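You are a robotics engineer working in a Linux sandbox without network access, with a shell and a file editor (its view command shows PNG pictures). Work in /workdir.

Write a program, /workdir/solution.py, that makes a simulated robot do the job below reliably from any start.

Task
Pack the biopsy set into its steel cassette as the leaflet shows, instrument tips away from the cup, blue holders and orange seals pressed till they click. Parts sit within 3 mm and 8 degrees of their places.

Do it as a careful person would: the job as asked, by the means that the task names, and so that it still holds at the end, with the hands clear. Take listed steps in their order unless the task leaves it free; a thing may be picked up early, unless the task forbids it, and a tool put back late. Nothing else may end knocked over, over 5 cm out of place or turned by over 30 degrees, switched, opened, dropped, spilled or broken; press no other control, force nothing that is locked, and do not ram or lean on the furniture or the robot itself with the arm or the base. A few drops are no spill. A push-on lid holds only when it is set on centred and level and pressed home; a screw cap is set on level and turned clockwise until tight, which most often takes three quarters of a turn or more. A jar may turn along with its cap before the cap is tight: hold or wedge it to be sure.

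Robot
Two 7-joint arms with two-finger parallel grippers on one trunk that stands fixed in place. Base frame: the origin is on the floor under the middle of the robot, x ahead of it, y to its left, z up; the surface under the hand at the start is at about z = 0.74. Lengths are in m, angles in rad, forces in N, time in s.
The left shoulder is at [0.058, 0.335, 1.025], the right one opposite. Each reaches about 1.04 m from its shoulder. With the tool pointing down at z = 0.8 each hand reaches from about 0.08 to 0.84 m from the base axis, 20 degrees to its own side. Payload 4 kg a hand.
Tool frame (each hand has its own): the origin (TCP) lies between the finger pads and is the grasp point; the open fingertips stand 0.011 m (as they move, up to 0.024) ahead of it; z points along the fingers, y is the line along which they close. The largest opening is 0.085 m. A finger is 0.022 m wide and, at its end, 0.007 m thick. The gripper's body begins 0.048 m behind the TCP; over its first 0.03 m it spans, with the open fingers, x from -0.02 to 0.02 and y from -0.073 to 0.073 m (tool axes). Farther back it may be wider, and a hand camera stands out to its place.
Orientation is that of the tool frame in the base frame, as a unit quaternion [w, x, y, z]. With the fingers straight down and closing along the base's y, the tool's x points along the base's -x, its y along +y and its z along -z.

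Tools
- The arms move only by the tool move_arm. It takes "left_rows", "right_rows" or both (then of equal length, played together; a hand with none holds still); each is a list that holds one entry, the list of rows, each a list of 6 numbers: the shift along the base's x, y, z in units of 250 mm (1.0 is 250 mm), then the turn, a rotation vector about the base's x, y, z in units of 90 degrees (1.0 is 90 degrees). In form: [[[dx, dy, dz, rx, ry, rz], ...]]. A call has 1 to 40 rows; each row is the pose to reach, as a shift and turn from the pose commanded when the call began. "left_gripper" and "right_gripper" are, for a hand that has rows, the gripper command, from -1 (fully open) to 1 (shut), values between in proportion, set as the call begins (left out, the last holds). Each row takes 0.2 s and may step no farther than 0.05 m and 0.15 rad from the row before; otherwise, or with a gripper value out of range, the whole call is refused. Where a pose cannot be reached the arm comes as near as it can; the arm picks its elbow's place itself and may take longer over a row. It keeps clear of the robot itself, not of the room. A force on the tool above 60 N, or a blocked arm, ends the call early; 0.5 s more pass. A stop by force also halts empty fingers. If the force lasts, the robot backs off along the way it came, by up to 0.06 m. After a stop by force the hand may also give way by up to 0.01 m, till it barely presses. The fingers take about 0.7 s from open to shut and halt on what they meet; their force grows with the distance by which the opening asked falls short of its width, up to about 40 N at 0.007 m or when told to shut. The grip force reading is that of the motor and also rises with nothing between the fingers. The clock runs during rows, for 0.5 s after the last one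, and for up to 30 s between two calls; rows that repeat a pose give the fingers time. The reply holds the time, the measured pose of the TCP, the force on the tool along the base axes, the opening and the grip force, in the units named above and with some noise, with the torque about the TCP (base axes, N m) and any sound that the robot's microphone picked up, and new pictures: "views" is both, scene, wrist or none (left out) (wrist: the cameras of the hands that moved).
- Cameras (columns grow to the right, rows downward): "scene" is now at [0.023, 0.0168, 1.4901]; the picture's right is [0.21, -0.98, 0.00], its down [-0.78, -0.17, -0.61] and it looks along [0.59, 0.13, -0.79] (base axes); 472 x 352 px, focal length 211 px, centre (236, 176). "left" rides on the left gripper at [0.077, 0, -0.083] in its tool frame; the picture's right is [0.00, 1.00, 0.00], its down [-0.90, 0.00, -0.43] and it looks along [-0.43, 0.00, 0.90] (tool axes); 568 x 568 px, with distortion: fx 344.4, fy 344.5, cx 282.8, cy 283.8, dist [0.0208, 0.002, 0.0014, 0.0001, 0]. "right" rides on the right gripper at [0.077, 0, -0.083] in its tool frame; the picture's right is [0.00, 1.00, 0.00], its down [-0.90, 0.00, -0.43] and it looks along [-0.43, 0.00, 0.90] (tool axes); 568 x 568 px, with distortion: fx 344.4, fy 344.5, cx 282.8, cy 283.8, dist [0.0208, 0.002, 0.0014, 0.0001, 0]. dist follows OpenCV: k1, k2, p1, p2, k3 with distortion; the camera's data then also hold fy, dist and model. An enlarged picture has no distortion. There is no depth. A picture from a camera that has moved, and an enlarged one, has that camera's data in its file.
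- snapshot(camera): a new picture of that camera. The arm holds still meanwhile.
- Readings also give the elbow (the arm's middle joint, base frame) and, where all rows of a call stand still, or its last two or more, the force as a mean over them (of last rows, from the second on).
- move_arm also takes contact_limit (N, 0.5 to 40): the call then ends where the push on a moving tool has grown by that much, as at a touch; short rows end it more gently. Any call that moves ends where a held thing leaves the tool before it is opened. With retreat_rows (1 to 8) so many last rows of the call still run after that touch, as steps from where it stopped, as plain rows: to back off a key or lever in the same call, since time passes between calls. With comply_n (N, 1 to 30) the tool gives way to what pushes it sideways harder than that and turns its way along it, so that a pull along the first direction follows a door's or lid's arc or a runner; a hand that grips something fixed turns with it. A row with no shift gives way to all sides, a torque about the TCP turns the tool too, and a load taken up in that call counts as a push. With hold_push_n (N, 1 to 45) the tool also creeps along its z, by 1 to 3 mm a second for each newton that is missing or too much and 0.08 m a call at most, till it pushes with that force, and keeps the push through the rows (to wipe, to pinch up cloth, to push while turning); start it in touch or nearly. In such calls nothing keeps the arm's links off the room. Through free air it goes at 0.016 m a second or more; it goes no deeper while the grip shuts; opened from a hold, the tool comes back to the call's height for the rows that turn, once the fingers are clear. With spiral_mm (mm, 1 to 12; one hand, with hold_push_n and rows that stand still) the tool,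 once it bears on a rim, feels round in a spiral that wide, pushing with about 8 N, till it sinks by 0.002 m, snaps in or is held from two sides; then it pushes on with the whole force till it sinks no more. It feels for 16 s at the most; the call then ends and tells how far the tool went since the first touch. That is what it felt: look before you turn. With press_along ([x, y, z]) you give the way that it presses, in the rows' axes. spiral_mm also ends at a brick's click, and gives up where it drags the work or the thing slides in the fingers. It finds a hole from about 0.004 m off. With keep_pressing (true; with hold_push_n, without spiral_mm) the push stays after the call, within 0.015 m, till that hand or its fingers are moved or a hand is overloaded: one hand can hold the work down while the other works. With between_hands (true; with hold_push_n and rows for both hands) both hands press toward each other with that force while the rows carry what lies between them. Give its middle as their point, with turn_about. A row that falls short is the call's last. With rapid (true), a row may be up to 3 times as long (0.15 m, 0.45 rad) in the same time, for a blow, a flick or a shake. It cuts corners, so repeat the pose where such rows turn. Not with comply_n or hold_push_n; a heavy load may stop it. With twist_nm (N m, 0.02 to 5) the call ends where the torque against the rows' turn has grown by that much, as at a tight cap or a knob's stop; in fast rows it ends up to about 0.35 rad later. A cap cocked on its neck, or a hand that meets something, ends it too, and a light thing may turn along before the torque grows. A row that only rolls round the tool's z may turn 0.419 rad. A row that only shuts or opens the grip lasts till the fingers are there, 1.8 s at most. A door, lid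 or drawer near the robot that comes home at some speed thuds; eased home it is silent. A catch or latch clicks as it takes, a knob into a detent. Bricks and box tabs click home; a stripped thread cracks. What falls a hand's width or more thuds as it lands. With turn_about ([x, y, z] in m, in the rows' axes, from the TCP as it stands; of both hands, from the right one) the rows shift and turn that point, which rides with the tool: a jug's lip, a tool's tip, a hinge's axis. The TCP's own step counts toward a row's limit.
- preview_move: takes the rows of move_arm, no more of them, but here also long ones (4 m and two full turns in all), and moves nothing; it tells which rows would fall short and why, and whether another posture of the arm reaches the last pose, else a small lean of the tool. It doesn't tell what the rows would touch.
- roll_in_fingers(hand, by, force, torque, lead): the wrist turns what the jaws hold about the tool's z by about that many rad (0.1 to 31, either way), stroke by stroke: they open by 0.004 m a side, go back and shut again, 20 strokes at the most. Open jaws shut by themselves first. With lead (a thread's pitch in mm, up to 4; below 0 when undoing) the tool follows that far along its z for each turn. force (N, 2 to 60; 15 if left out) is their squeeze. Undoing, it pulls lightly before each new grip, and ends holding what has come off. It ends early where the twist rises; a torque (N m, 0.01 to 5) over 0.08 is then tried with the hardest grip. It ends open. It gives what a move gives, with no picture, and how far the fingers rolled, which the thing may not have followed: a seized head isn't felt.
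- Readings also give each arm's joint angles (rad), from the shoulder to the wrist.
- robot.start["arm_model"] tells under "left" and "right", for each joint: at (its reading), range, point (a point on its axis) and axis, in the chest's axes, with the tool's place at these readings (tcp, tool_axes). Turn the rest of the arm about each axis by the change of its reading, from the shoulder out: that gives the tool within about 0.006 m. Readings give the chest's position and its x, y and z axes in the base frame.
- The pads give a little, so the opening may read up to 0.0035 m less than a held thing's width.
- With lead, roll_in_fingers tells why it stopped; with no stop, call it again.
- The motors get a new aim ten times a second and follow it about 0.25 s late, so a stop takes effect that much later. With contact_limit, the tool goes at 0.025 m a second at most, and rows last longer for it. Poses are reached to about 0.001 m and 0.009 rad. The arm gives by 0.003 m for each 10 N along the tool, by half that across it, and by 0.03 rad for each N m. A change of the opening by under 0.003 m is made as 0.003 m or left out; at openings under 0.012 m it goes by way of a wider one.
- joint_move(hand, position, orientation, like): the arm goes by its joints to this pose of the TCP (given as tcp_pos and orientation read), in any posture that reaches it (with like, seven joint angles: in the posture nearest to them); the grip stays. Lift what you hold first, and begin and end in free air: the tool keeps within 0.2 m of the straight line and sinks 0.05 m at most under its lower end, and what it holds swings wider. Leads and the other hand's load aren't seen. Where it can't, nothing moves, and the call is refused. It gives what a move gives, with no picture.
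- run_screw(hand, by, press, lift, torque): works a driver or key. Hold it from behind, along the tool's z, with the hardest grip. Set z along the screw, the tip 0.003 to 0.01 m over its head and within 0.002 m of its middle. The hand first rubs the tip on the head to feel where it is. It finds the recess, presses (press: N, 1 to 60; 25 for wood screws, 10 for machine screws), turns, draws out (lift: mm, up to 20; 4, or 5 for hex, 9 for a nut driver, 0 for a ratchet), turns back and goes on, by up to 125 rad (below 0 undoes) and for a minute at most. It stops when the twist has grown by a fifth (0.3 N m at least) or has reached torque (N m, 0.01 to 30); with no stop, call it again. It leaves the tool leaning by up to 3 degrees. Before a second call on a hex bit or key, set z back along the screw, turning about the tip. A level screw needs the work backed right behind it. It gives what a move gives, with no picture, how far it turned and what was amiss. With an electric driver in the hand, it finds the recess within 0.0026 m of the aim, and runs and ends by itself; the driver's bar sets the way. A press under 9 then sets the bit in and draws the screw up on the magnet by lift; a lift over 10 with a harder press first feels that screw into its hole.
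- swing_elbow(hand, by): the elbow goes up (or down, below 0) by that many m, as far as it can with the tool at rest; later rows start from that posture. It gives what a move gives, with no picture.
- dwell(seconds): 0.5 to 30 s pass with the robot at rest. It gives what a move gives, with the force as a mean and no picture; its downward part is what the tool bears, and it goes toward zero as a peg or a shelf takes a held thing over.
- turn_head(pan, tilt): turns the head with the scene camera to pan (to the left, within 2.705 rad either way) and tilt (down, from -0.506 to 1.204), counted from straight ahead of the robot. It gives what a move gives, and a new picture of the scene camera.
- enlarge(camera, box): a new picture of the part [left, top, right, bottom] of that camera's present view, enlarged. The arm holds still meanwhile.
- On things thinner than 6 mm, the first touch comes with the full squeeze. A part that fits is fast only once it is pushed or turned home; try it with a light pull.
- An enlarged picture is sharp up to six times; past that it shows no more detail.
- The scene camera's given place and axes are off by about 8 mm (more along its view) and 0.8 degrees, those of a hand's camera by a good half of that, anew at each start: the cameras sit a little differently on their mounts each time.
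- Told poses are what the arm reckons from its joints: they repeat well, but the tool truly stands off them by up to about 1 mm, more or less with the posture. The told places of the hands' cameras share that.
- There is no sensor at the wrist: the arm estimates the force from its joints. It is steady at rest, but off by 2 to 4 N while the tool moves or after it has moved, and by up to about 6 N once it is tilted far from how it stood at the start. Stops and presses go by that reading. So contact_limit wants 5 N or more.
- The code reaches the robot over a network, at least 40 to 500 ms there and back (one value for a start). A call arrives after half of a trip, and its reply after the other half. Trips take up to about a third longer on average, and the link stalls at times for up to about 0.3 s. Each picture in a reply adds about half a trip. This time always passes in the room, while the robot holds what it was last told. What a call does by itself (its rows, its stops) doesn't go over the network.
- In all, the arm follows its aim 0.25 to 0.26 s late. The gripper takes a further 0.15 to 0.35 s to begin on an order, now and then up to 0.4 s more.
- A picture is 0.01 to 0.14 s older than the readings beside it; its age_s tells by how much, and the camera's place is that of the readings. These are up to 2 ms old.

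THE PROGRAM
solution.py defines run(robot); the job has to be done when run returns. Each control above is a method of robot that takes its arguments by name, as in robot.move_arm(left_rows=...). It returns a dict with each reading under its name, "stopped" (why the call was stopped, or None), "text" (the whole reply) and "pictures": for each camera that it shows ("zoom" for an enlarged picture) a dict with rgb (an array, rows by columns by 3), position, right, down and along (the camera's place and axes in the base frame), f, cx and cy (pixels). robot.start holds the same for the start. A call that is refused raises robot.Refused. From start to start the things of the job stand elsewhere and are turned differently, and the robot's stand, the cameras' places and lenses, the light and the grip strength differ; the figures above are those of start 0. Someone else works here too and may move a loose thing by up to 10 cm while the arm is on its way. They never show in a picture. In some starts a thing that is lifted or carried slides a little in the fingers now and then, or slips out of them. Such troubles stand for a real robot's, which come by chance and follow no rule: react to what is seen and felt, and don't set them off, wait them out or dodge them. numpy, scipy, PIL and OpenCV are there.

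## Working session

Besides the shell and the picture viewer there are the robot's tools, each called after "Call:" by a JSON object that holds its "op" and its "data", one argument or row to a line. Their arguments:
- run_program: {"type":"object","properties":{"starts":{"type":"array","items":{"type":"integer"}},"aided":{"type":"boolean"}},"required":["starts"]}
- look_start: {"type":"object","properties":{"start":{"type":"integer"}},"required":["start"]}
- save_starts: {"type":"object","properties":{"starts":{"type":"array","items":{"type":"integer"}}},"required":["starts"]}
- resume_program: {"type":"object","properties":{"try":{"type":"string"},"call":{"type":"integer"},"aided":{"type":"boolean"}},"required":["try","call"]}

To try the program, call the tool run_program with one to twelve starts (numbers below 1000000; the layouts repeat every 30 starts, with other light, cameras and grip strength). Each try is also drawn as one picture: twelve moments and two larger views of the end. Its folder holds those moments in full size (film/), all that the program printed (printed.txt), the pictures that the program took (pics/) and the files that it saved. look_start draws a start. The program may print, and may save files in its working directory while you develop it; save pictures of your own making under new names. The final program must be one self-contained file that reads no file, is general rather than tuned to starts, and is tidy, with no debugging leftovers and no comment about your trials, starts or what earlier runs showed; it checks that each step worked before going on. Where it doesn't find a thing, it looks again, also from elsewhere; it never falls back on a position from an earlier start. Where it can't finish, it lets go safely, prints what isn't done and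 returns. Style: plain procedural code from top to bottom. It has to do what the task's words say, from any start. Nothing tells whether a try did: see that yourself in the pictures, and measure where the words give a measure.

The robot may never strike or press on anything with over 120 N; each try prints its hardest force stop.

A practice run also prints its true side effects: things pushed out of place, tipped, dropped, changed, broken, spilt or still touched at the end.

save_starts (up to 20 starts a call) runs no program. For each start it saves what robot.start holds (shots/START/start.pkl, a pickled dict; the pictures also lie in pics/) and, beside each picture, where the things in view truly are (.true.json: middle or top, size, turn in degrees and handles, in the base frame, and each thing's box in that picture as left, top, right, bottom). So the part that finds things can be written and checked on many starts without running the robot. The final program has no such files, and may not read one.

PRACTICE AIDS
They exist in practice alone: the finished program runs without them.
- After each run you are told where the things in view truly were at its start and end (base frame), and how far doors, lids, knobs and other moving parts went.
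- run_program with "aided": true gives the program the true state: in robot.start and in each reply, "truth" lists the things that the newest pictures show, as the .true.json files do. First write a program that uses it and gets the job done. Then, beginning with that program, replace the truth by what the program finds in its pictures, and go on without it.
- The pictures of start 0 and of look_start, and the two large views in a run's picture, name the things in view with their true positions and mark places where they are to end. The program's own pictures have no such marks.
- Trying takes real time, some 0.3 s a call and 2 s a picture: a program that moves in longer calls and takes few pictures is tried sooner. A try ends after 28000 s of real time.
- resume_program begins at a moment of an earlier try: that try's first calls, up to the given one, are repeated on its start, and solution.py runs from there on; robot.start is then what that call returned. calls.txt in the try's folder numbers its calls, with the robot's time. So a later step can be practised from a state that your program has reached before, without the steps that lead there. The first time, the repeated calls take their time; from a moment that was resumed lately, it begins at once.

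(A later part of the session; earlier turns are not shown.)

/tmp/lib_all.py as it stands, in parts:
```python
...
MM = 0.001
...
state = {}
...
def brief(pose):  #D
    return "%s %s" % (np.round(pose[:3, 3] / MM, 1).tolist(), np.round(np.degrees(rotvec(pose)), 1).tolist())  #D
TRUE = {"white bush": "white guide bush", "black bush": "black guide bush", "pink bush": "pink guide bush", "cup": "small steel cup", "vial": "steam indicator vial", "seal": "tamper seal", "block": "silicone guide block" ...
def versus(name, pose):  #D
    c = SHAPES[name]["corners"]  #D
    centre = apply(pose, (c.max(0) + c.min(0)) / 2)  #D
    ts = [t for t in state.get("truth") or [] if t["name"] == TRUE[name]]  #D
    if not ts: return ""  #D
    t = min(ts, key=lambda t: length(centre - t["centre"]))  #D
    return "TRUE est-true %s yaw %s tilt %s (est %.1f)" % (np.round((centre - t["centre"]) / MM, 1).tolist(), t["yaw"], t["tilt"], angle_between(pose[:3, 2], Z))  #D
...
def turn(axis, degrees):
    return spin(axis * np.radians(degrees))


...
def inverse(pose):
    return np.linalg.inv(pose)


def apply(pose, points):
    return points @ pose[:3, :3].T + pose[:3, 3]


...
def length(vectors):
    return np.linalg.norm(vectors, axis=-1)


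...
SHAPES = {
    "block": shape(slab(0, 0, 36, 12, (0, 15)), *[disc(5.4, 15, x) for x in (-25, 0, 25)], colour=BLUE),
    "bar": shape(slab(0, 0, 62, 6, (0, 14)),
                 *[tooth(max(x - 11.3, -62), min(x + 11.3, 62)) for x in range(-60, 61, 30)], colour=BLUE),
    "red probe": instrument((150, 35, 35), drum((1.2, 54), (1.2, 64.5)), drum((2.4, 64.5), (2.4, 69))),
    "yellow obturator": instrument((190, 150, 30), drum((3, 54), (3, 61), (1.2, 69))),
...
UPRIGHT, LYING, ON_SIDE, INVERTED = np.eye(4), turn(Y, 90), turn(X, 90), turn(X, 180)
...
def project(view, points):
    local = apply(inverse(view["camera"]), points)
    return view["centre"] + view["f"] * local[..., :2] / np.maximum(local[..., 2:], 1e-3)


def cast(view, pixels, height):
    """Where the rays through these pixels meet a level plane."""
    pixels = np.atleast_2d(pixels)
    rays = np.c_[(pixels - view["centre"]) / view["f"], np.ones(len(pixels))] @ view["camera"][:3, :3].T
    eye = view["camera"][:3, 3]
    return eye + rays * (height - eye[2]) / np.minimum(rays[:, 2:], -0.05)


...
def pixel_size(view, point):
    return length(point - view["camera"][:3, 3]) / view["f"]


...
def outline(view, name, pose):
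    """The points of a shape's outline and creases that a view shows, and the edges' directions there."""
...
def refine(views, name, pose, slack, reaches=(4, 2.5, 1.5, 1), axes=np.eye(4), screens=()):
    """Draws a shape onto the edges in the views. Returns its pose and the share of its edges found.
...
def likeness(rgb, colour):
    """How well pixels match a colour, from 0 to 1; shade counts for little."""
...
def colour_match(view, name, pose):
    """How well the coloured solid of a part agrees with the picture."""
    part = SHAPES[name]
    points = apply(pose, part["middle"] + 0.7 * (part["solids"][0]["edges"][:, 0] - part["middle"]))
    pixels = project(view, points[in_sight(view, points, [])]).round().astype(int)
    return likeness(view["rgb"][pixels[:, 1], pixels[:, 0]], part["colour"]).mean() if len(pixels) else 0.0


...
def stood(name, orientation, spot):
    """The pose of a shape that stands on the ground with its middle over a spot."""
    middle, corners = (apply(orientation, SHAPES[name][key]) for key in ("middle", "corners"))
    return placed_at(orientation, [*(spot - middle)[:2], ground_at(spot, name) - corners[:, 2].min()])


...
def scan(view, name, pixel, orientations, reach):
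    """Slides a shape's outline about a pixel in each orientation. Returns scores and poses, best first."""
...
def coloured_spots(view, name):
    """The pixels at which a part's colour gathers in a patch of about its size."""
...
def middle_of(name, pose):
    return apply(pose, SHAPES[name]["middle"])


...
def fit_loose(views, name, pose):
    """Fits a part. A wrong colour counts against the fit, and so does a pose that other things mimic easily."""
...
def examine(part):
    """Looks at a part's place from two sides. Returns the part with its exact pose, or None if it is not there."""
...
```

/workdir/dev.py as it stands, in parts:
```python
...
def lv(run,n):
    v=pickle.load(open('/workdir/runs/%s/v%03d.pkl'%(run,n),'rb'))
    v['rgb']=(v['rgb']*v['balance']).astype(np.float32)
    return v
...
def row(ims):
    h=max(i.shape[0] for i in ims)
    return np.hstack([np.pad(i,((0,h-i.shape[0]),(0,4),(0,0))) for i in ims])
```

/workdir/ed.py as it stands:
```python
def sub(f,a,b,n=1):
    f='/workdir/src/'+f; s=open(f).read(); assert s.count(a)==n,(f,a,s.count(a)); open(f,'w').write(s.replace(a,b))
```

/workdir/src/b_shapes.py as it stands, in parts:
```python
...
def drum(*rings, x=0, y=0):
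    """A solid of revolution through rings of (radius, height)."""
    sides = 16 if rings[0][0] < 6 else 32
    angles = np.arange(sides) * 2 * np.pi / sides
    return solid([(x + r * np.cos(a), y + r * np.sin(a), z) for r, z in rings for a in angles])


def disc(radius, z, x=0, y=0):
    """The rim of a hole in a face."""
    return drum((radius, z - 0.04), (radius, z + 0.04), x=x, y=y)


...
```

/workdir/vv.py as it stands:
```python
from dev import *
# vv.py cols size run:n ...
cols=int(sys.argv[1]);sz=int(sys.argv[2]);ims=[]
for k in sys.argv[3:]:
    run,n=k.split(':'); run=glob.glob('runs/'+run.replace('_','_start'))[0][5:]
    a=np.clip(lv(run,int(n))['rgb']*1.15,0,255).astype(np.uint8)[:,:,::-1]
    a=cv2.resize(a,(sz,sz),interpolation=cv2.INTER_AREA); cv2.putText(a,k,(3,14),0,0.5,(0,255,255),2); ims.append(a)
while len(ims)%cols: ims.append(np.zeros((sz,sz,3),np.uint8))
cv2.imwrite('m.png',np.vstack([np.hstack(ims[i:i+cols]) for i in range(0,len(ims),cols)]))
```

```bash
cd /workdir && python3 vv.py 4 400 025_75:106 025_75:107 025_78:95 025_78:97 025_78:98 025_78:99 025_94:132 025_94:133; grep "^ *[0-9.]* *[0-9]*      [lr] " runs/025_start78/log.txt | awk '$1>884 && $1<895' | cut -c1-260
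```

```text
 886.1   132      l [628.1, 230.4, 805.0] [15.0, -66.6, -164.4] err [-0.7, -0.3, -0.4] F [2.4, -1.2, 0.5] w 0.0216 0.1
 887.4   132      l [629.3, 230.8, 805.0] [14.8, -67.5, -164.6] err [0.1, -0.1, -0.7] F [2.3, -1.7, 0.6] w 0.0216 0.1
 888.7   132      l [629.3, 230.7, 805.0] [14.8, -67.5, -164.6] err [0.4, -0.1, -0.9] F [2.3, -1.7, 0.7] w 0.0216 0.1
 890.0   132      l [628.4, 230.2, 806.0] [15.0, -67.0, -164.4] err [-0.1, -0.6, -0.2] F [2.2, -0.9, 0.2] w 0.0216 0.1
 891.6   132      l [628.4, 231.4, 801.9] [15.0, -66.8, -164.5] err [-0.1, 0.6, 18.3] F [3.3, 0.4, 1.0] w 0.0216 0.2 stopped in row 4 (left hand): the force on the tool changed by as much as was asked; the commanded pose now lies on the row's line, as far alon
 893.5   132      l [628.2, 230.4, 846.9] [15.0, -66.9, -164.6] err [-0.2, -1.0, 0.0] F [2.1, -1.8, 0.0] w 0.0216 0.1
```

View /workdir/m.png

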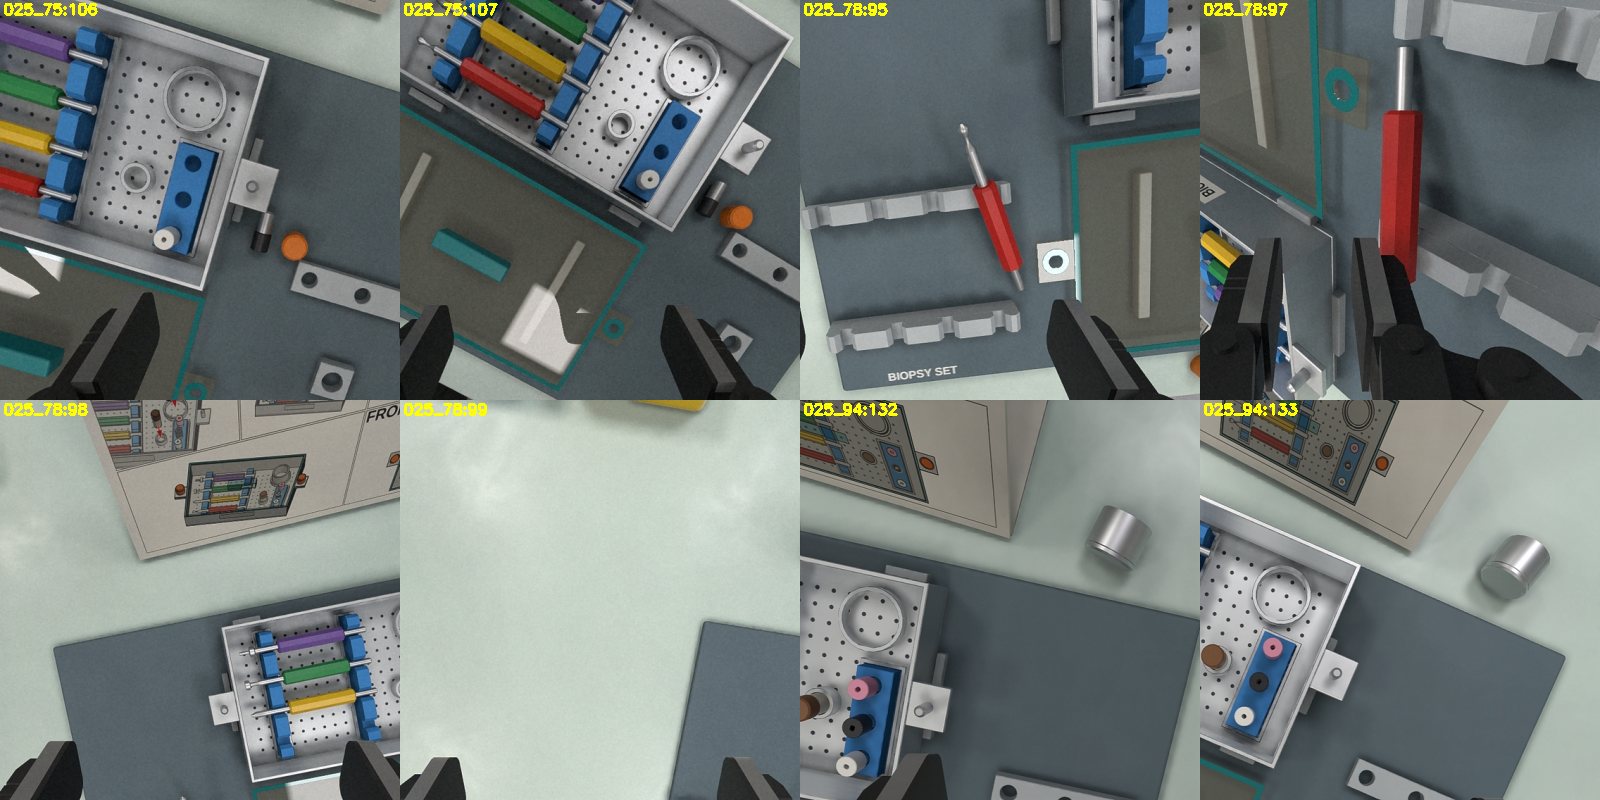

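```bash
cd /workdir && cat > cup4.py <<'E'
from dev import *
R=sys.argv[1]; name='cup'
ims=[]
for n in map(int,sys.argv[2:]):
    v=lv(R,n); state.update(v['state'])
    ts=[t for t in state['truth'] if t['name']==TRUE[name]]
    px=project(v,np.array(ts[0]['centre']))
    print('view',n,ts[0]['centre'],ts[0]['tilt'],px.round().tolist(), apply(inverse(state['board']),np.array(ts[0]['centre'])))
    print(' spots',coloured_spots(v,name).round().tolist())
    r=scan(v,name,px,[turn(Z,y)@LYING for y in range(0,360,15)],0.013)
    for s,p in r[:3]:
        f=fit_loose([v],name,p)
        print('  %.2f'%s,brief(p),'col %.2f'%colour_match(v,name,p),'q %.2f'%f['quality'],'raw %.2f'%refine([v],name,f['pose'],[.1]*6,(1,))[1],versus(name,f['pose']))
    a=np.clip(v['rgb']*1.15,0,255).astype(np.uint8)[:,:,::-1].copy()
    for q in project(v,outline(v,name,fit_loose([v],name,r[0][1])['pose'])[0]): cv2.circle(a,tuple(q.round().astype(int).tolist()),0,(0,0,255))
    l=(likeness(v['rgb'],SHAPES[name]['colour'])*255).astype(np.uint8)
    ims.append(np.vstack([a,np.dstack([l]*3)]))
cv2.imwrite('m.png',row(ims))
E
python3 cup4.py 025_start94 132 133
```

```text
view 132 [0.843, -0.171, 0.758] 90 [450.0, 198.0] [ 0.21 -0.22  0.02]
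 spots [[138.0, 340.0], [150.0, 280.0], [30.0, 484.0], [54.0, 262.0], [38.0, 384.0], [246.0, 210.0], [344.0, 230.0], [92.0, 162.0], [514.0, 268.0], [452.0, 190.0], [476.0, 114.0], [428.0, 32.0]]
  0.49 [857.9, -175.3, 757.8] [-119.3, 15.7, 119.3] col 0.73 q 0.34 raw 0.42 TRUE est-true [1.6, -0.8, 0.4] yaw 75.0 tilt 90 (est 90.4)
  0.48 [837.4, -190.6, 757.8] [-58.1, 75.7, 58.1] col 0.65 q 0.27 raw 0.35 TRUE est-true [-1.9, -5.8, -0.4] yaw 75.0 tilt 90 (est 90.3)
  0.47 [844.6, -163.6, 757.8] [80.2, 61.5, -80.2] col 0.65 q 0.23 raw 0.28 TRUE est-true [-1.8, -5.8, -0.9] yaw 75.0 tilt 90 (est 90.3)
view 133 [0.843, -0.171, 0.758] 90 [445.0, 239.0] [ 0.21 -0.22  0.02]
 spots [[104.0, 478.0], [178.0, 290.0], [292.0, 238.0], [54.0, 344.0], [452.0, 308.0], [362.0, 270.0], [504.0, 456.0], [360.0, 158.0], [450.0, 216.0]]
  0.70 [831.0, -168.1, 757.8] [11.8, 89.4, -11.8] col 0.70 q 0.46 raw 0.57 TRUE est-true [1.2, -0.4, 0.2] yaw 75.0 tilt 90 (est 90.5)
  0.56 [857.3, -174.7, 757.8] [-119.3, 15.7, 119.3] col 0.69 q 0.33 raw 0.41 TRUE est-true [0.4, 0.0, 0.9] yaw 75.0 tilt 90 (est 90.3)
  0.51 [831.0, -164.8, 757.8] [23.5, 87.8, -23.5] col 0.69 q 0.29 raw 0.36 TRUE est-true [0.4, -0.8, -0.4] yaw 75.0 tilt 90 (est 90.1)
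```

View /workdir/m.png

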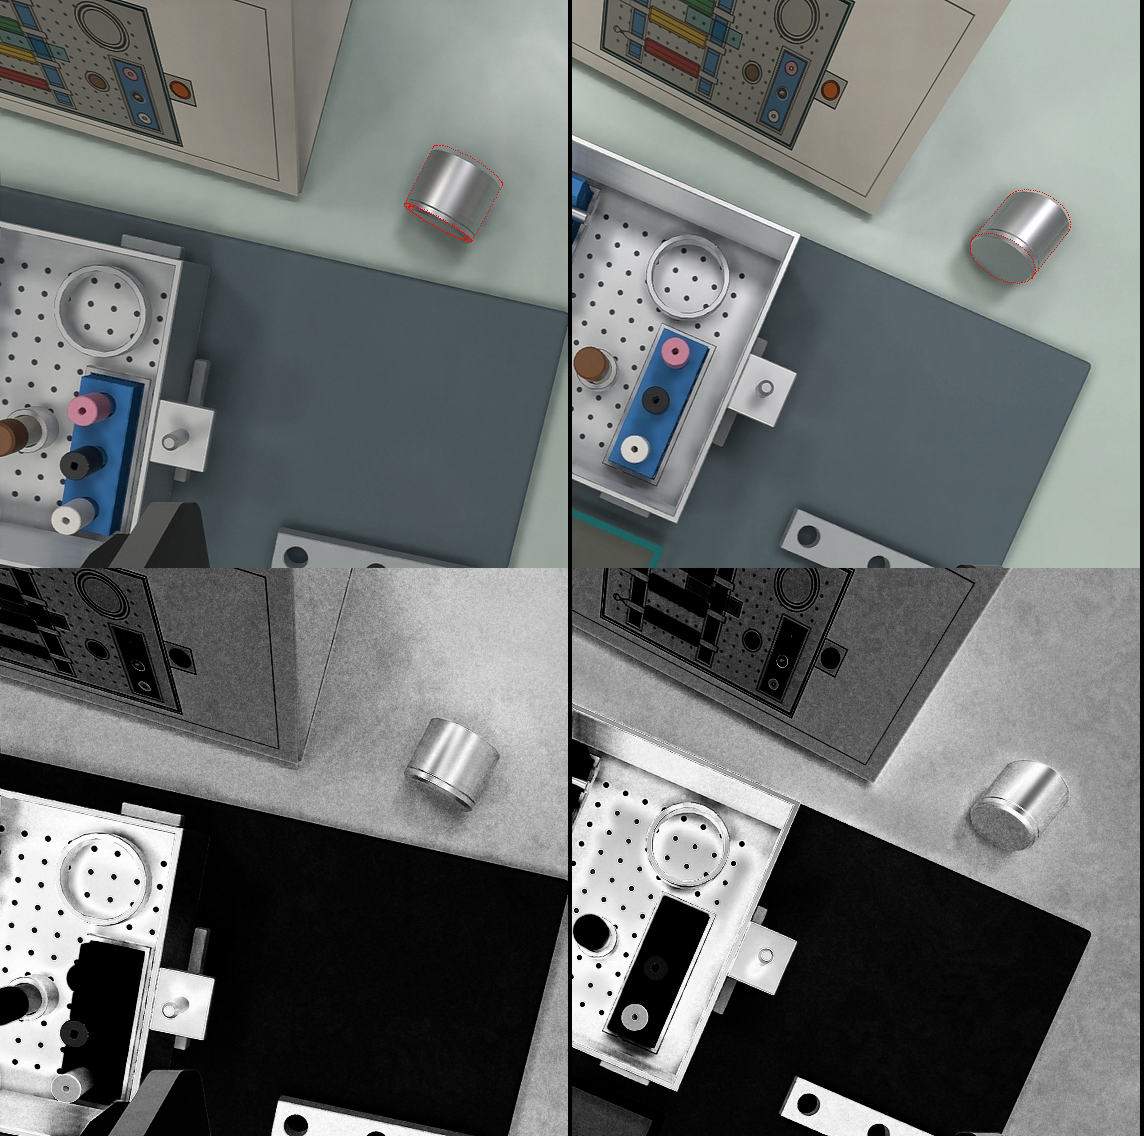

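```bash
cd /workdir && nproc && cp -r src src_025 && cat ed.py && cat > reg.py <<'E'
# reg.py tag names run_dirs... : replays every examine() of these runs and compares with the truth
import sys,re,os
os.environ['OMP_NUM_THREADS']='1'; os.environ['OPENBLAS_NUM_THREADS']='1'
import dev
from dev import *
from multiprocessing import Pool
cv2.setNumThreads(1)
tag,names=sys.argv[1],sys.argv[2]
jobs=[]
for R in sys.argv[3:]:
    R=os.path.basename(R); last=None; seen={}
    for l in open('runs/%s/log.txt'%R):
        m=re.search(r'photo (\d+)',l)
        if m: last=int(m.group(1))
        m=re.search(r'examine ([a-z ]+) \d',l)
        if m and re.search(names,m.group(1)):
            seen[m.group(1)]=seen.get(m.group(1),0)+1
            if seen[m.group(1)]<14: jobs.append((R,last-1,m.group(1)))
class Again(Exception): pass
def job(a):
    R,n,name=a
    views=[lv(R,k) for k in (n,n+1)]; state.clear(); state.update(views[1]['state']); state['refuted']=[]
    calls=[]
    def lt(*a):
        if calls: raise Again
        calls.append(1); return views
    dev.look_twice=lt; dev.note=lambda *a:None; dev.take_stock=lambda *a,**k:None
    c=[p for p in state['loose'] if p['name']==name]
    if not c: return a,'none'
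    mid=cast(views[1],[len(views[1]['rgb'])/2]*2,0.755)[0]
    part=min(c,key=lambda p:length(middle_of(name,p['pose'])-mid))
    spot=middle_of(name,part['pose'])
    ts=[t for t in state['truth'] if t['name']==TRUE[name]]
    near=min([length(np.array(t['centre'])-spot) for t in ts]+[9])
    try: p=examine(part)
    except Again: p=state['loose'][0]
    return a,'near %3.0f/%3.0f '%(min(near/MM,999),part.get('leeway',.025)/MM)+('-' if not p else '%.2f %s'%(p['quality'],versus(name,p['pose'])[13:] or 'PHANTOM'))
with Pool(os.cpu_count()) as P, open('/tmp/reg_%s.txt'%tag,'w') as f:
    for a,r in P.imap(job,jobs): print(*a,r,file=f,flush=True)
E
ls runs | sed 's/_start.*//' | uniq -c | tail -8; time python3 reg.py old 'cup|seal' runs/025_start* ; cat /tmp/reg_old.txt | cut -c1-130
```

```text
2
def sub(f,a,b,n=1):
    f='/workdir/src/'+f; s=open(f).read(); assert s.count(a)==n,(f,a,s.count(a)); open(f,'w').write(s.replace(a,b))
      3 018
      4 019
     12 020
      8 021
     12 022
     12 023
     12 024
      8 025
025_start11 149 cup near   2/ 25 0.73  [-1.1, 1.0, 1.1] yaw -2.0 tilt 0 (est 0.0)
025_start11 165 seal near   1/ 25 0.84  [-1.2, 0.7, 1.6] yaw 90.0 tilt 0 (est 0.0)
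025_start11 168 seal near  35/100 0.81  [-2.0, 1.2, 1.1] yaw 98.0 tilt 87 (est 90.0)
025_start11 172 seal near   3/ 25 0.78  [-1.3, 0.6, 1.1] yaw 178.0 tilt 87 (est 90.0)
025_start11 175 seal near   2/ 25 0.89  [-1.3, 0.7, 1.6] yaw -4.0 tilt 0 (est 0.0)
025_start11 180 seal near  63/ 25 -
025_start11 183 seal near   5/ 25 0.71  [-0.6, 1.2, 1.2] yaw 146.0 tilt 90 (est 90.0)
025_start11 186 seal near  30/100 0.94  [-1.2, 1.2, 1.6] yaw -129.0 tilt 0 (est 0.0)
025_start75 220 cup near   0/ 25 0.80  [-0.2, 0.0, 0.5] yaw -42.0 tilt 0 (est 0.0)
025_start75 223 cup near  44/100 0.49  [-0.7, -0.7, 0.2] yaw -90.0 tilt 90 (est 90.0)
025_start75 225 cup near   1/ 25 0.48  [-0.7, -0.6, 0.2] yaw -90.0 tilt 90 (est 90.0)
025_start75 229 cup near   2/ 25 0.43  [-0.1, -0.6, 0.2] yaw -180.0 tilt 90 (est 90.0)
025_start75 245 seal near   4/ 25 0.93  [0.2, -0.4, 0.9] yaw 58.0 tilt 0 (est 0.0)
025_start75 250 seal near   1/ 25 0.86  [-0.4, -0.1, 0.8] yaw -145.0 tilt 0 (est 0.0)
025_start75 253 seal near  52/100 0.93  [0.4, -0.3, 1.0] yaw -128.0 tilt 0 (est 0.0)
025_start75 255 seal near   3/ 25 0.94  [0.4, -0.5, 1.0] yaw -128.0 tilt 0 (est 0.0)
025_start76 138 cup near   1/ 25 0.77  [0.1, -0.1, 0.5] yaw -82.0 tilt 0 (est 0.0)
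025_start76 141 cup near  57/100 0.65  [0.1, 0.7, 1.3] yaw -44.0 tilt 23 (est 22.5)
025_start76 143 cup near   1/ 25 0.82  [0.1, 0.7, 1.4] yaw -44.0 tilt 23 (est 23.0)
025_start76 162 seal near   2/ 25 0.86  [0.7, 0.5, 1.1] yaw -28.0 tilt 0 (est 0.0)
025_start76 165 seal near  43/100 0.88  [0.8, 0.6, 1.0] yaw -63.0 tilt 0 (est 0.0)
025_start76 167 seal near   3/ 25 0.88  [0.5, 0.5, 1.0] yaw -63.0 tilt 0 (est 0.0)
025_start76 182 seal near   5/ 25 0.80  [0.5, 0.5, 0.5] yaw -60.0 tilt 90 (est 90.0)
025_start76 185 seal near  11/100 0.76  [-0.3, 0.4, 0.5] yaw -39.0 tilt 90 (est 90.0)
025_start76 189 seal near   4/ 25 0.76  [0.0, 0.3, 0.5] yaw 1.0 tilt 87 (est 90.0)
025_start77 139 cup near   1/ 25 0.83  [-0.4, -0.8, 0.7] yaw -37.0 tilt 0 (est 0.0)
025_start77 153 seal near   1/ 25 0.84  [-0.7, -0.3, 1.4] yaw -72.0 tilt 0 (est 0.0)
025_start77 158 seal near   2/ 25 0.90  [-0.9, -0.7, 1.3] yaw 49.0 tilt 0 (est 0.0)
025_start78 235 cup near   3/ 25 0.65  [0.1, 0.7, -0.7] yaw 73.0 tilt 18 (est 16.9)
025_start78 238 cup near  24/100 0.77  [0.4, 0.3, -1.3] yaw 50.0 tilt 0 (est 0.0)
025_start78 406 seal near   1/ 25 0.93  [0.4, -1.2, -0.5] yaw 84.0 tilt 0 (est 0.0)
025_start78 411 seal near   1/ 25 0.88  [-0.4, -0.4, -0.8] yaw -119.0 tilt 0 (est 0.0)
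025_start78 414 seal near  41/100 0.87  [0.3, 0.3, -1.3] yaw -76.0 tilt 90 (est 90.0)
025_start78 416 seal near   3/ 25 0.85  [0.5, -0.2, -1.3] yaw -76.0 tilt 90 (est 90.0)
025_start78 420 seal near   4/ 25 0.90  [0.1, 0.2, -1.2] yaw -135.0 tilt 90 (est 90.0)
025_start79 143 cup near 366/ 25 -
025_start79 146 cup near 379/ 25 -
025_start79 156 cup near 487/ 25 -
025_start79 159 cup near 367/ 25 -
025_start79 161 cup near 278/ 25 -
025_start79 171 cup near 995/ 25 -
025_start79 174 cup near 999/ 25 -
025_start79 176 cup near 999/ 25 -
025_start79 186 cup near 367/ 25 -
025_start79 189 cup near 240/ 25 -
025_start79 199 cup near 479/ 25 -
025_start79 202 cup near 368/ 25 -
025_start79 212 cup near 999/ 25 -
025_start92 127 cup near   1/ 25 0.77  [-0.9, -0.9, 0.1] yaw 22.0 tilt 0 (est 0.0)
025_start92 130 cup near  12/100 0.80  [-0.3, -0.4, 0.0] yaw 7.0 tilt 0 (est 0.0)
025_start92 149 seal near   0/ 25 0.85  [-0.4, -0.8, 0.6] yaw 138.0 tilt 0 (est 0.0)
025_start92 152 seal near   2/ 25 0.61  [0.1, -0.9, 0.6] yaw -176.0 tilt 0 (est 0.0)
025_start92 158 seal near   3/ 25 0.91  [0.1, -0.4, 0.7] yaw -157.0 tilt 180 (est 0.0)
025_start92 164 seal near   4/ 25 0.93  [-0.3, -0.5, 0.7] yaw -157.0 tilt 180 (est 0.0)
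025_start92 170 seal near   3/ 25 0.94  [-0.2, -0.9, 0.7] yaw -157.0 tilt 180 (est 0.0)
025_start92 176 seal near   3/ 25 0.94  [-0.5, -0.7, 0.7] yaw -158.0 tilt 180 (est 0.0)
025_start92 182 seal near   3/ 25 0.90  [0.1, 0.2, 0.7] yaw -158.0 tilt 180 (est 0.0)
025_start92 185 seal near  48/100 0.81  [0.2, -1.0, -0.3] yaw 130.0 tilt 87 (est 88.1)
025_start92 187 seal near   3/ 25 0.86  [0.5, -0.8, -0.3] yaw 130.0 tilt 87 (est 86.4)
025_start94 129 cup near   2/ 25 0.87  [0.3, -0.5, -0.1] yaw 47.0 tilt 0 (est 0.0)
025_start94 132 cup near  86/100 0.45  [-85.3, 145.5, 3.2] yaw 75.0 tilt 90 (est 28.2)
025_start94 134 cup near 169/ 25 -
025_start94 137 cup near 185/ 25 -
025_start94 147 cup near  27/ 25 0.47  [0.0, -0.3, -0.3] yaw 75.0 tilt 90 (est 90.0)
025_start94 151 cup near   2/ 25 -
025_start94 154 cup near   9/ 25 0.42  [-0.4, 0.2, -0.3] yaw 180.0 tilt 90 (est 90.0)
025_start94 164 cup near 367/ 25 -
025_start94 167 cup near 303/ 25 -
025_start94 177 cup near 595/ 25 -
025_start94 180 cup near 669/ 25 -
025_start94 190 cup near 999/ 25 -
025_start94 193 cup near 999/ 25 0.42  [168.6, 1038.4, -0.2] yaw 180.0 tilt 90 (est 90.0)
025_start94 526 seal near   1/ 25 0.88  [0.1, -0.8, 0.5] yaw -148.0 tilt 0 (est 0.0)
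025_start94 531 seal near   0/ 25 0.81  [0.1, -0.9, 0.5] yaw -118.0 tilt 0 (est 0.0)
025_start94 534 seal near  31/ 25 0.81  [-0.1, -0.1, 0.4] yaw -111.0 tilt 0 (est 0.0)
real	2m22.126s
user	4m37.460s
sys	0m0.309s
```

```bash
cd /workdir && cat > cup5.py <<'E'
from dev import *
ims=[]
for k in sys.argv[1:]:
    R,n=k.split(':'); R=R.replace('_','_start'); n=int(n); name='cup'
    views=[lv(R,n),lv(R,n+1)]; state.update(views[1]['state'])
    t=[t for t in state['truth'] if t['name']==TRUE[name]][0]; c=np.array(t['centre'])
    fits=[refine(views,name,stood(name,turn(Z,y)@(LYING if t['tilt']>45 else UPRIGHT),c),(5,5,3,4,4,5)) for y in range(0,360,15)]
    fits.sort(key=lambda f:-f[1]); p,q=fits[0]
    o=[f for f in fits if f[0][:3,2]@p[:3,2]<-0.8]
    print(k,'%.2f'%q,'other end %.2f'%(o[0][1] if o else 0),versus(name,p))
    col=[]
    for v in views:
        px=project(v,c); r=0.03/pixel_size(v,c); s=170/r
        M=np.array([[s,0,170-s*px[0]],[0,s,170-s*px[1]]])
        a=cv2.warpAffine(np.clip(v['rgb']*1.15,0,255).astype(np.uint8)[:,:,::-1],M,(340,340),flags=cv2.INTER_CUBIC)
        for q in project(v,outline(v,name,p)[0]): cv2.circle(a,tuple((M@[*q,1]).round().astype(int).tolist()),1,(0,0,255),-1)
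        col.append(a)
    ims.append(np.vstack(col))
cv2.imwrite('m.png',row(ims))
E
python3 cup5.py 025_75:225 025_75:229 025_94:147 025_94:151 025_94:154
```

```text
025_75:225 0.59 other end 0.52 TRUE est-true [-0.6, -0.7, -0.1] yaw -90.0 tilt 90 (est 89.5)
025_75:229 0.54 other end 0.47 TRUE est-true [-0.3, -0.5, 0.8] yaw -180.0 tilt 90 (est 90.2)
025_94:147 0.63 other end 0.58 TRUE est-true [0.3, -0.4, -0.6] yaw 75.0 tilt 90 (est 88.0)
025_94:151 0.51 other end 0.50 TRUE est-true [-0.5, 0.1, -1.9] yaw 180.0 tilt 90 (est 88.8)
025_94:154 0.53 other end 0.52 TRUE est-true [-0.3, 0.1, -1.5] yaw 180.0 tilt 90 (est 88.9)
```

View /workdir/m.png

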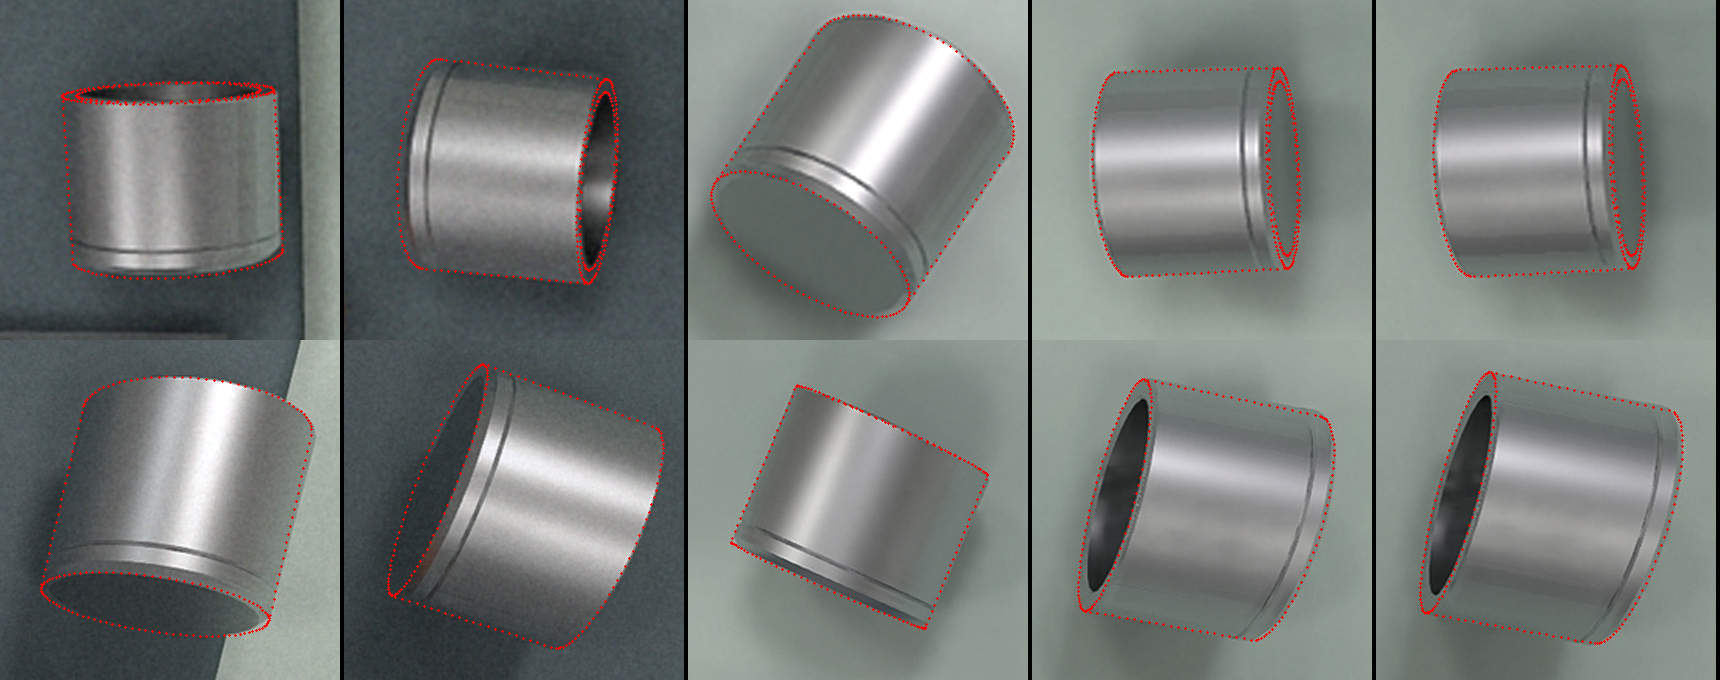

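```bash
cd /workdir && for v in "drum((17.8, 0), (17.4, 28)), disc(15.15, 28), disc(17.8, 3.7)" "drum((17.8, 0), (17.4, 28)), disc(15.15, 28), disc(17.8, 4)" "drum((17.8, 0.5), (17.4, 28)), disc(15.15, 28), disc(17.8, 4)" "drum((17.8, 0.5), (17.4, 28)), disc(15.15, 28), disc(17.8, 3.7)"; do cp src_025/b_shapes.py src/; python3 -c "
from ed import sub
sub('b_shapes.py','drum((17.8, 0), (17.4, 28)), disc(15.15, 28)','''$v''')"; echo "$v"; python3 cup5.py 025_75:225 025_75:229 025_94:147 025_94:151 025_94:154 025_11:149 025_75:220 025_76:138 025_77:139 025_92:127 025_94:129; done; cp src_025/b_shapes.py src/; echo old;  python3 cup5.py 025_11:149 025_75:220 025_76:138 025_77:139 025_92:127 025_94:129
```

```text
drum((17.8, 0), (17.4, 28)), disc(15.15, 28), disc(17.8, 3.7)
025_75:225 0.64 other end 0.41 TRUE est-true [-0.6, -0.7, -0.2] yaw -90.0 tilt 90 (est 89.8)
025_75:229 0.60 other end 0.40 TRUE est-true [-0.1, -0.6, 0.4] yaw -180.0 tilt 90 (est 90.7)
025_94:147 0.65 other end 0.47 TRUE est-true [0.1, -0.3, -0.4] yaw 75.0 tilt 90 (est 89.4)
025_94:151 0.55 other end 0.40 TRUE est-true [-0.3, 0.1, -1.0] yaw 180.0 tilt 90 (est 89.8)
025_94:154 0.56 other end 0.41 TRUE est-true [-0.3, 0.1, -0.8] yaw 180.0 tilt 90 (est 89.9)
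025_11:149 0.77 other end 0.00 TRUE est-true [-0.9, 0.8, 0.9] yaw -2.0 tilt 0 (est 0.9)
025_75:220 0.76 other end 0.00 TRUE est-true [-0.1, 0.1, 0.6] yaw -42.0 tilt 0 (est 0.5)
025_76:138 0.73 other end 0.00 TRUE est-true [0.1, -0.1, -0.1] yaw -82.0 tilt 0 (est 0.2)
025_77:139 0.79 other end 0.00 TRUE est-true [-0.3, -0.7, -0.0] yaw -37.0 tilt 0 (est 0.2)
025_92:127 0.70 other end 0.00 TRUE est-true [-1.0, -0.9, -0.3] yaw 22.0 tilt 0 (est 0.5)
025_94:129 0.81 other end 0.00 TRUE est-true [0.4, -0.5, -0.4] yaw 47.0 tilt 0 (est 0.2)
drum((17.8, 0), (17.4, 28)), disc(15.15, 28), disc(17.8, 4)
025_75:225 0.63 other end 0.41 TRUE est-true [-0.7, -0.7, 0.1] yaw -90.0 tilt 90 (est 89.4)
025_75:229 0.61 other end 0.40 TRUE est-true [-0.2, -0.4, 0.7] yaw -180.0 tilt 90 (est 90.3)
025_94:147 0.67 other end 0.47 TRUE est-true [0.3, -0.4, -0.4] yaw 75.0 tilt 90 (est 88.1)
025_94:151 0.52 other end 0.40 TRUE est-true [-0.4, -0.0, -0.7] yaw 180.0 tilt 90 (est 91.5)
025_94:154 0.56 other end 0.41 TRUE est-true [-0.2, 0.1, -1.5] yaw 180.0 tilt 90 (est 90.0)
025_11:149 0.78 other end 0.00 TRUE est-true [-0.9, 0.8, 0.9] yaw -2.0 tilt 0 (est 0.8)
025_75:220 0.76 other end 0.00 TRUE est-true [-0.1, 0.2, 0.6] yaw -42.0 tilt 0 (est 0.5)
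025_76:138 0.73 other end 0.00 TRUE est-true [0.1, -0.1, -0.1] yaw -82.0 tilt 0 (est 0.2)
025_77:139 0.78 other end 0.00 TRUE est-true [-0.3, -0.7, -0.0] yaw -37.0 tilt 0 (est 0.3)
025_92:127 0.69 other end 0.00 TRUE est-true [-1.0, -0.8, -0.3] yaw 22.0 tilt 0 (est 0.7)
025_94:129 0.80 other end 0.00 TRUE est-true [0.4, -0.5, -0.4] yaw 47.0 tilt 0 (est 0.2)
drum((17.8, 0.5), (17.4, 28)), disc(15.15, 28), disc(17.8, 4)
025_75:225 0.63 other end 0.46 TRUE est-true [-0.5, -0.7, 0.6] yaw -90.0 tilt 90 (est 90.7)
025_75:229 0.59 other end 0.43 TRUE est-true [-0.3, -0.8, 0.7] yaw -180.0 tilt 90 (est 89.9)
025_94:147 0.68 other end 0.45 TRUE est-true [0.3, -0.4, -0.2] yaw 75.0 tilt 90 (est 88.4)
025_94:151 0.52 other end 0.38 TRUE est-true [-0.3, 0.1, -1.4] yaw 180.0 tilt 90 (est 90.3)
025_94:154 0.51 other end 0.37 TRUE est-true [-0.3, 0.1, -0.8] yaw 180.0 tilt 90 (est 90.8)
025_11:149 0.78 other end 0.00 TRUE est-true [-0.9, 0.8, 1.1] yaw -2.0 tilt 0 (est 0.8)
025_75:220 0.76 other end 0.00 TRUE est-true [-0.1, 0.1, 0.8] yaw -42.0 tilt 0 (est 0.5)
025_76:138 0.73 other end 0.00 TRUE est-true [0.1, -0.1, 0.2] yaw -82.0 tilt 0 (est 0.2)
025_77:139 0.79 other end 0.00 TRUE est-true [-0.3, -0.7, 0.2] yaw -37.0 tilt 0 (est 0.2)
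025_92:127 0.70 other end 0.00 TRUE est-true [-1.0, -0.8, -0.0] yaw 22.0 tilt 0 (est 0.6)
025_94:129 0.81 other end 0.00 TRUE est-true [0.4, -0.5, -0.1] yaw 47.0 tilt 0 (est 0.3)
drum((17.8, 0.5), (17.4, 28)), disc(15.15, 28), disc(17.8, 3.7)
025_75:225 0.67 other end 0.46 TRUE est-true [-0.4, -0.7, -0.2] yaw -90.0 tilt 90 (est 90.1)
025_75:229 0.58 other end 0.43 TRUE est-true [-0.2, -0.9, 0.5] yaw -180.0 tilt 90 (est 90.5)
025_94:147 0.64 other end 0.46 TRUE est-true [0.3, -0.4, -0.3] yaw 75.0 tilt 90 (est 89.3)
025_94:151 0.54 other end 0.38 TRUE est-true [-0.3, 0.2, -1.0] yaw 180.0 tilt 90 (est 90.2)
025_94:154 0.55 other end 0.37 TRUE est-true [-0.3, 0.2, -0.8] yaw 180.0 tilt 90 (est 90.4)
025_11:149 0.77 other end 0.00 TRUE est-true [-0.9, 0.8, 1.2] yaw -2.0 tilt 0 (est 0.9)
025_75:220 0.76 other end 0.00 TRUE est-true [-0.1, 0.1, 0.8] yaw -42.0 tilt 0 (est 0.4)
025_76:138 0.73 other end 0.00 TRUE est-true [0.1, -0.1, 0.2] yaw -82.0 tilt 0 (est 0.2)
025_77:139 0.79 other end 0.00 TRUE est-true [-0.3, -0.7, 0.2] yaw -37.0 tilt 0 (est 0.2)
025_92:127 0.70 other end 0.00 TRUE est-true [-1.0, -0.9, -0.0] yaw 22.0 tilt 0 (est 0.5)
025_94:129 0.82 other end 0.00 TRUE est-true [0.4, -0.5, -0.1] yaw 47.0 tilt 0 (est 0.2)
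old
025_11:149 0.79 other end 0.00 TRUE est-true [-1.0, 1.0, 0.9] yaw -2.0 tilt 0 (est 0.6)
025_75:220 0.80 other end 0.00 TRUE est-true [-0.2, 0.0, 0.7] yaw -42.0 tilt 0 (est 0.5)
025_76:138 0.78 other end 0.00 TRUE est-true [0.0, -0.1, -0.0] yaw -82.0 tilt 0 (est 0.1)
025_77:139 0.83 other end 0.00 TRUE est-true [-0.3, -0.7, 0.0] yaw -37.0 tilt 0 (est 0.1)
025_92:127 0.77 other end 0.00 TRUE est-true [-0.8, -1.0, -0.3] yaw 22.0 tilt 0 (est 0.4)
025_94:129 0.86 other end 0.00 TRUE est-true [0.4, -0.5, -0.3] yaw 47.0 tilt 0 (est 0.4)
```

```bash
cd /workdir && grep -h "CHECK cup" runs/02[3-5]_*/log.txt | awk '{print $5}' | sort | tr '\n' ' '; echo; for f in runs/02[2-5]_*/log.txt; do grep -m1 stock $f | grep -o "cup [0-9.]*" | cut -d' ' -f2; done | sort | tr '\n' ' '; echo; cat chk1.py | head -40
```

```text
0.30 0.44 0.53 0.64 0.65 0.65 0.66 0.66 0.66 0.66 0.67 0.69 0.69 0.70 0.71 0.72 0.72 0.72 0.72 0.73 0.73 0.74 0.75 0.77 0.78 0.78 0.78 0.81 0.82 0.82 0.82 0.83 0.83 0.83 0.84 0.84 0.84 0.84 0.85 0.85 0.85 0.85 0.85 0.86 0.86 0.86 0.86 0.86 0.87 0.87 0.87 
0.32 0.49 0.52 0.53 0.58 0.59 0.61 0.62 0.63 0.64 0.64 0.65 0.67 0.69 0.70 0.70 0.71 0.73 0.75 0.78 0.78 0.78 0.78 0.79 0.79 0.81 0.81 0.81 0.81 0.81 0.81 0.82 0.82 0.83 0.84 0.84 0.87 0.87 0.87 0.88 0.91 0.92 0.94 
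from dev import *
import dev
import re
R=sys.argv[1]
L=open('runs/%s/log.txt'%R).read().splitlines()
ph=[]; last=None
for l in L:
    m=re.search(r'photo (\d+)',l)
    if m: ph.append(int(m.group(1)))
    m=re.search(r'CHECK (.*?) \d\.\d\d',l)
    if m:
        name=m.group(1); V=[lv(R,n) for n in ph[-2:]]
        state.update(V[1]['state'])
        dev.look_twice=lambda *a:V
        n0=dev.note; dev.note=lambda *w:None
        views=view_cassette('left',None,0); dev.note=n0
        goal=min((state['cassette']@s[1] for s in STEPS if s[0]==name),key=lambda g:min(length(g[:3,3]-t['centre']) for t in state['truth'] if t['name']==TRUE[name]))
        fit_seated(views,name,goal)
```

```bash
cd /workdir && for f in runs/02[0-5]_*/log.txt; do a=$(grep -m1 stock $f | grep -o "cup [0-9.]* [^;]*"); b=$(grep -m1 "examine cup" $f | sed -E 's/.*examine cup ([^]]*\]).*TRUE est-true/\1/'); n=$(grep -c "examine cup" $f); echo "$a | $f | $n | $b"; done | sort | head -16
```

```text
 | runs/022_start16/log.txt | 1 | 0.56/0 0.56/1 [526.7, -309.8, 739.8] [-0.2, -0.8, -0.1] yaw -82.0 tilt 0 (est 0.2)
cup 0.32 [562, -92, 766] | runs/022_start17/log.txt | 1 | 0.48/0 0.48/1 [523.0, -377.1, 739.6] [0.7, 0.6, -0.4] yaw -37.0 tilt 0 (est 1.6)
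cup 0.41 [638, -375, 753] | runs/021_start69/log.txt | 0 | 
cup 0.49 [586, -383, 754] | runs/025_start75/log.txt | 4 | 0.80/0 0.80/1 [582.7, -382.9, 740.6] [-0.2, 0.1, 0.6] yaw -42.0 tilt 0 (est 0.4)
cup 0.52 [501, -163, 754] | runs/022_start18/log.txt | 1 | 0.44/0 0.45/1 [505.2, -161.3, 740.3] [-0.8, 1.6, -4.2] yaw 73.0 tilt 18 (est 16.3)
cup 0.53 [499, -161, 755] | runs/023_start48/log.txt | 1 | 0.56/0 0.67/1 [505.5, -161.1, 745.2] [-0.5, 1.6, 0.7] yaw 73.0 tilt 18 (est 16.8)
cup 0.58 [579, -270, 762] | runs/022_start11/log.txt | 0 | 
cup 0.59 [500, -163, 754] | runs/025_start78/log.txt | 2 | 0.58/0 0.65/1 [506.2, -162.2, 743.6] [0.1, 0.7, -1.0] yaw 73.0 tilt 18 (est 16.9)
cup 0.59 [789, -245, 756] | runs/020_start37/log.txt | 1 | 0.56/1 0.34/1 0.55/0 0.38/3 0.26/89 0.20/89 0.26/92 0.17/91 0.30/177 0.32/177 0.57/1 0.43/1 0.39/178 0.36/177 [790.5, -245.1, 738.9] [1.1, 0.1, -1.1] yaw 119.0 tilt 0 (est 1.8)
cup 0.59 [789, -245, 756] | runs/021_start67/log.txt | 0 | 
cup 0.59 [833, -270, 756] | runs/020_start62/log.txt | 1 | 0.55/0 0.44/1 0.55/0 0.39/2 0.26/90 0.21/90 0.25/90 0.20/92 0.29/176 0.31/177 0.54/1 0.46/1 0.41/179 0.40/177 [833.1, -270.1, 741.1] [-1.8, -0.0, 1.1] yaw 22.0 tilt 0 (est 0.5)
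cup 0.61 [554, -421, 753] | runs/020_start35/log.txt | 1 | 0.49/1 0.46/0 0.47/0 0.47/0 0.26/90 0.24/90 0.30/90 0.25/91 0.34/178 0.32/179 0.49/0 0.48/1 0.40/178 0.34/176 [554.3, -422.4, 739.8] [-0.8, 1.1, -0.2] yaw -179.0 tilt 0 (est 1.9)
cup 0.61 [580, -270, 762] | runs/024_start11/log.txt | 0 | 
cup 0.61 [834, -270, 753] | runs/020_start32/log.txt | 1 | 0.54/0 0.51/0 0.48/5 0.50/7 0.27/90 0.22/90 0.24/89 0.21/89 0.28/178 0.31/178 0.56/1 0.41/1 0.41/178 0.35/177 [834.4, -270.5, 739.5] [-0.9, -0.4, -0.5] yaw 22.0 tilt 0 (est 1.5)
cup 0.61 [861, -291, 754] | runs/020_start34/log.txt | 3 | 0.52/0 0.49/0 0.54/0 0.41/2 0.28/89 0.21/89 0.25/90 0.20/89 0.34/179 0.36/179 0.54/1 0.46/1 0.28/89 0.29/91 0.30/92 0.26/90 0.38/177 0.40/177 [861.7, -290.7, 741.0] [-0.2, -0.7, 1.0] yaw 47.0 tilt 0 (est 0.4)
cup 0.62 [444, -499, 755] | runs/021_start66/log.txt | 0 | 
```

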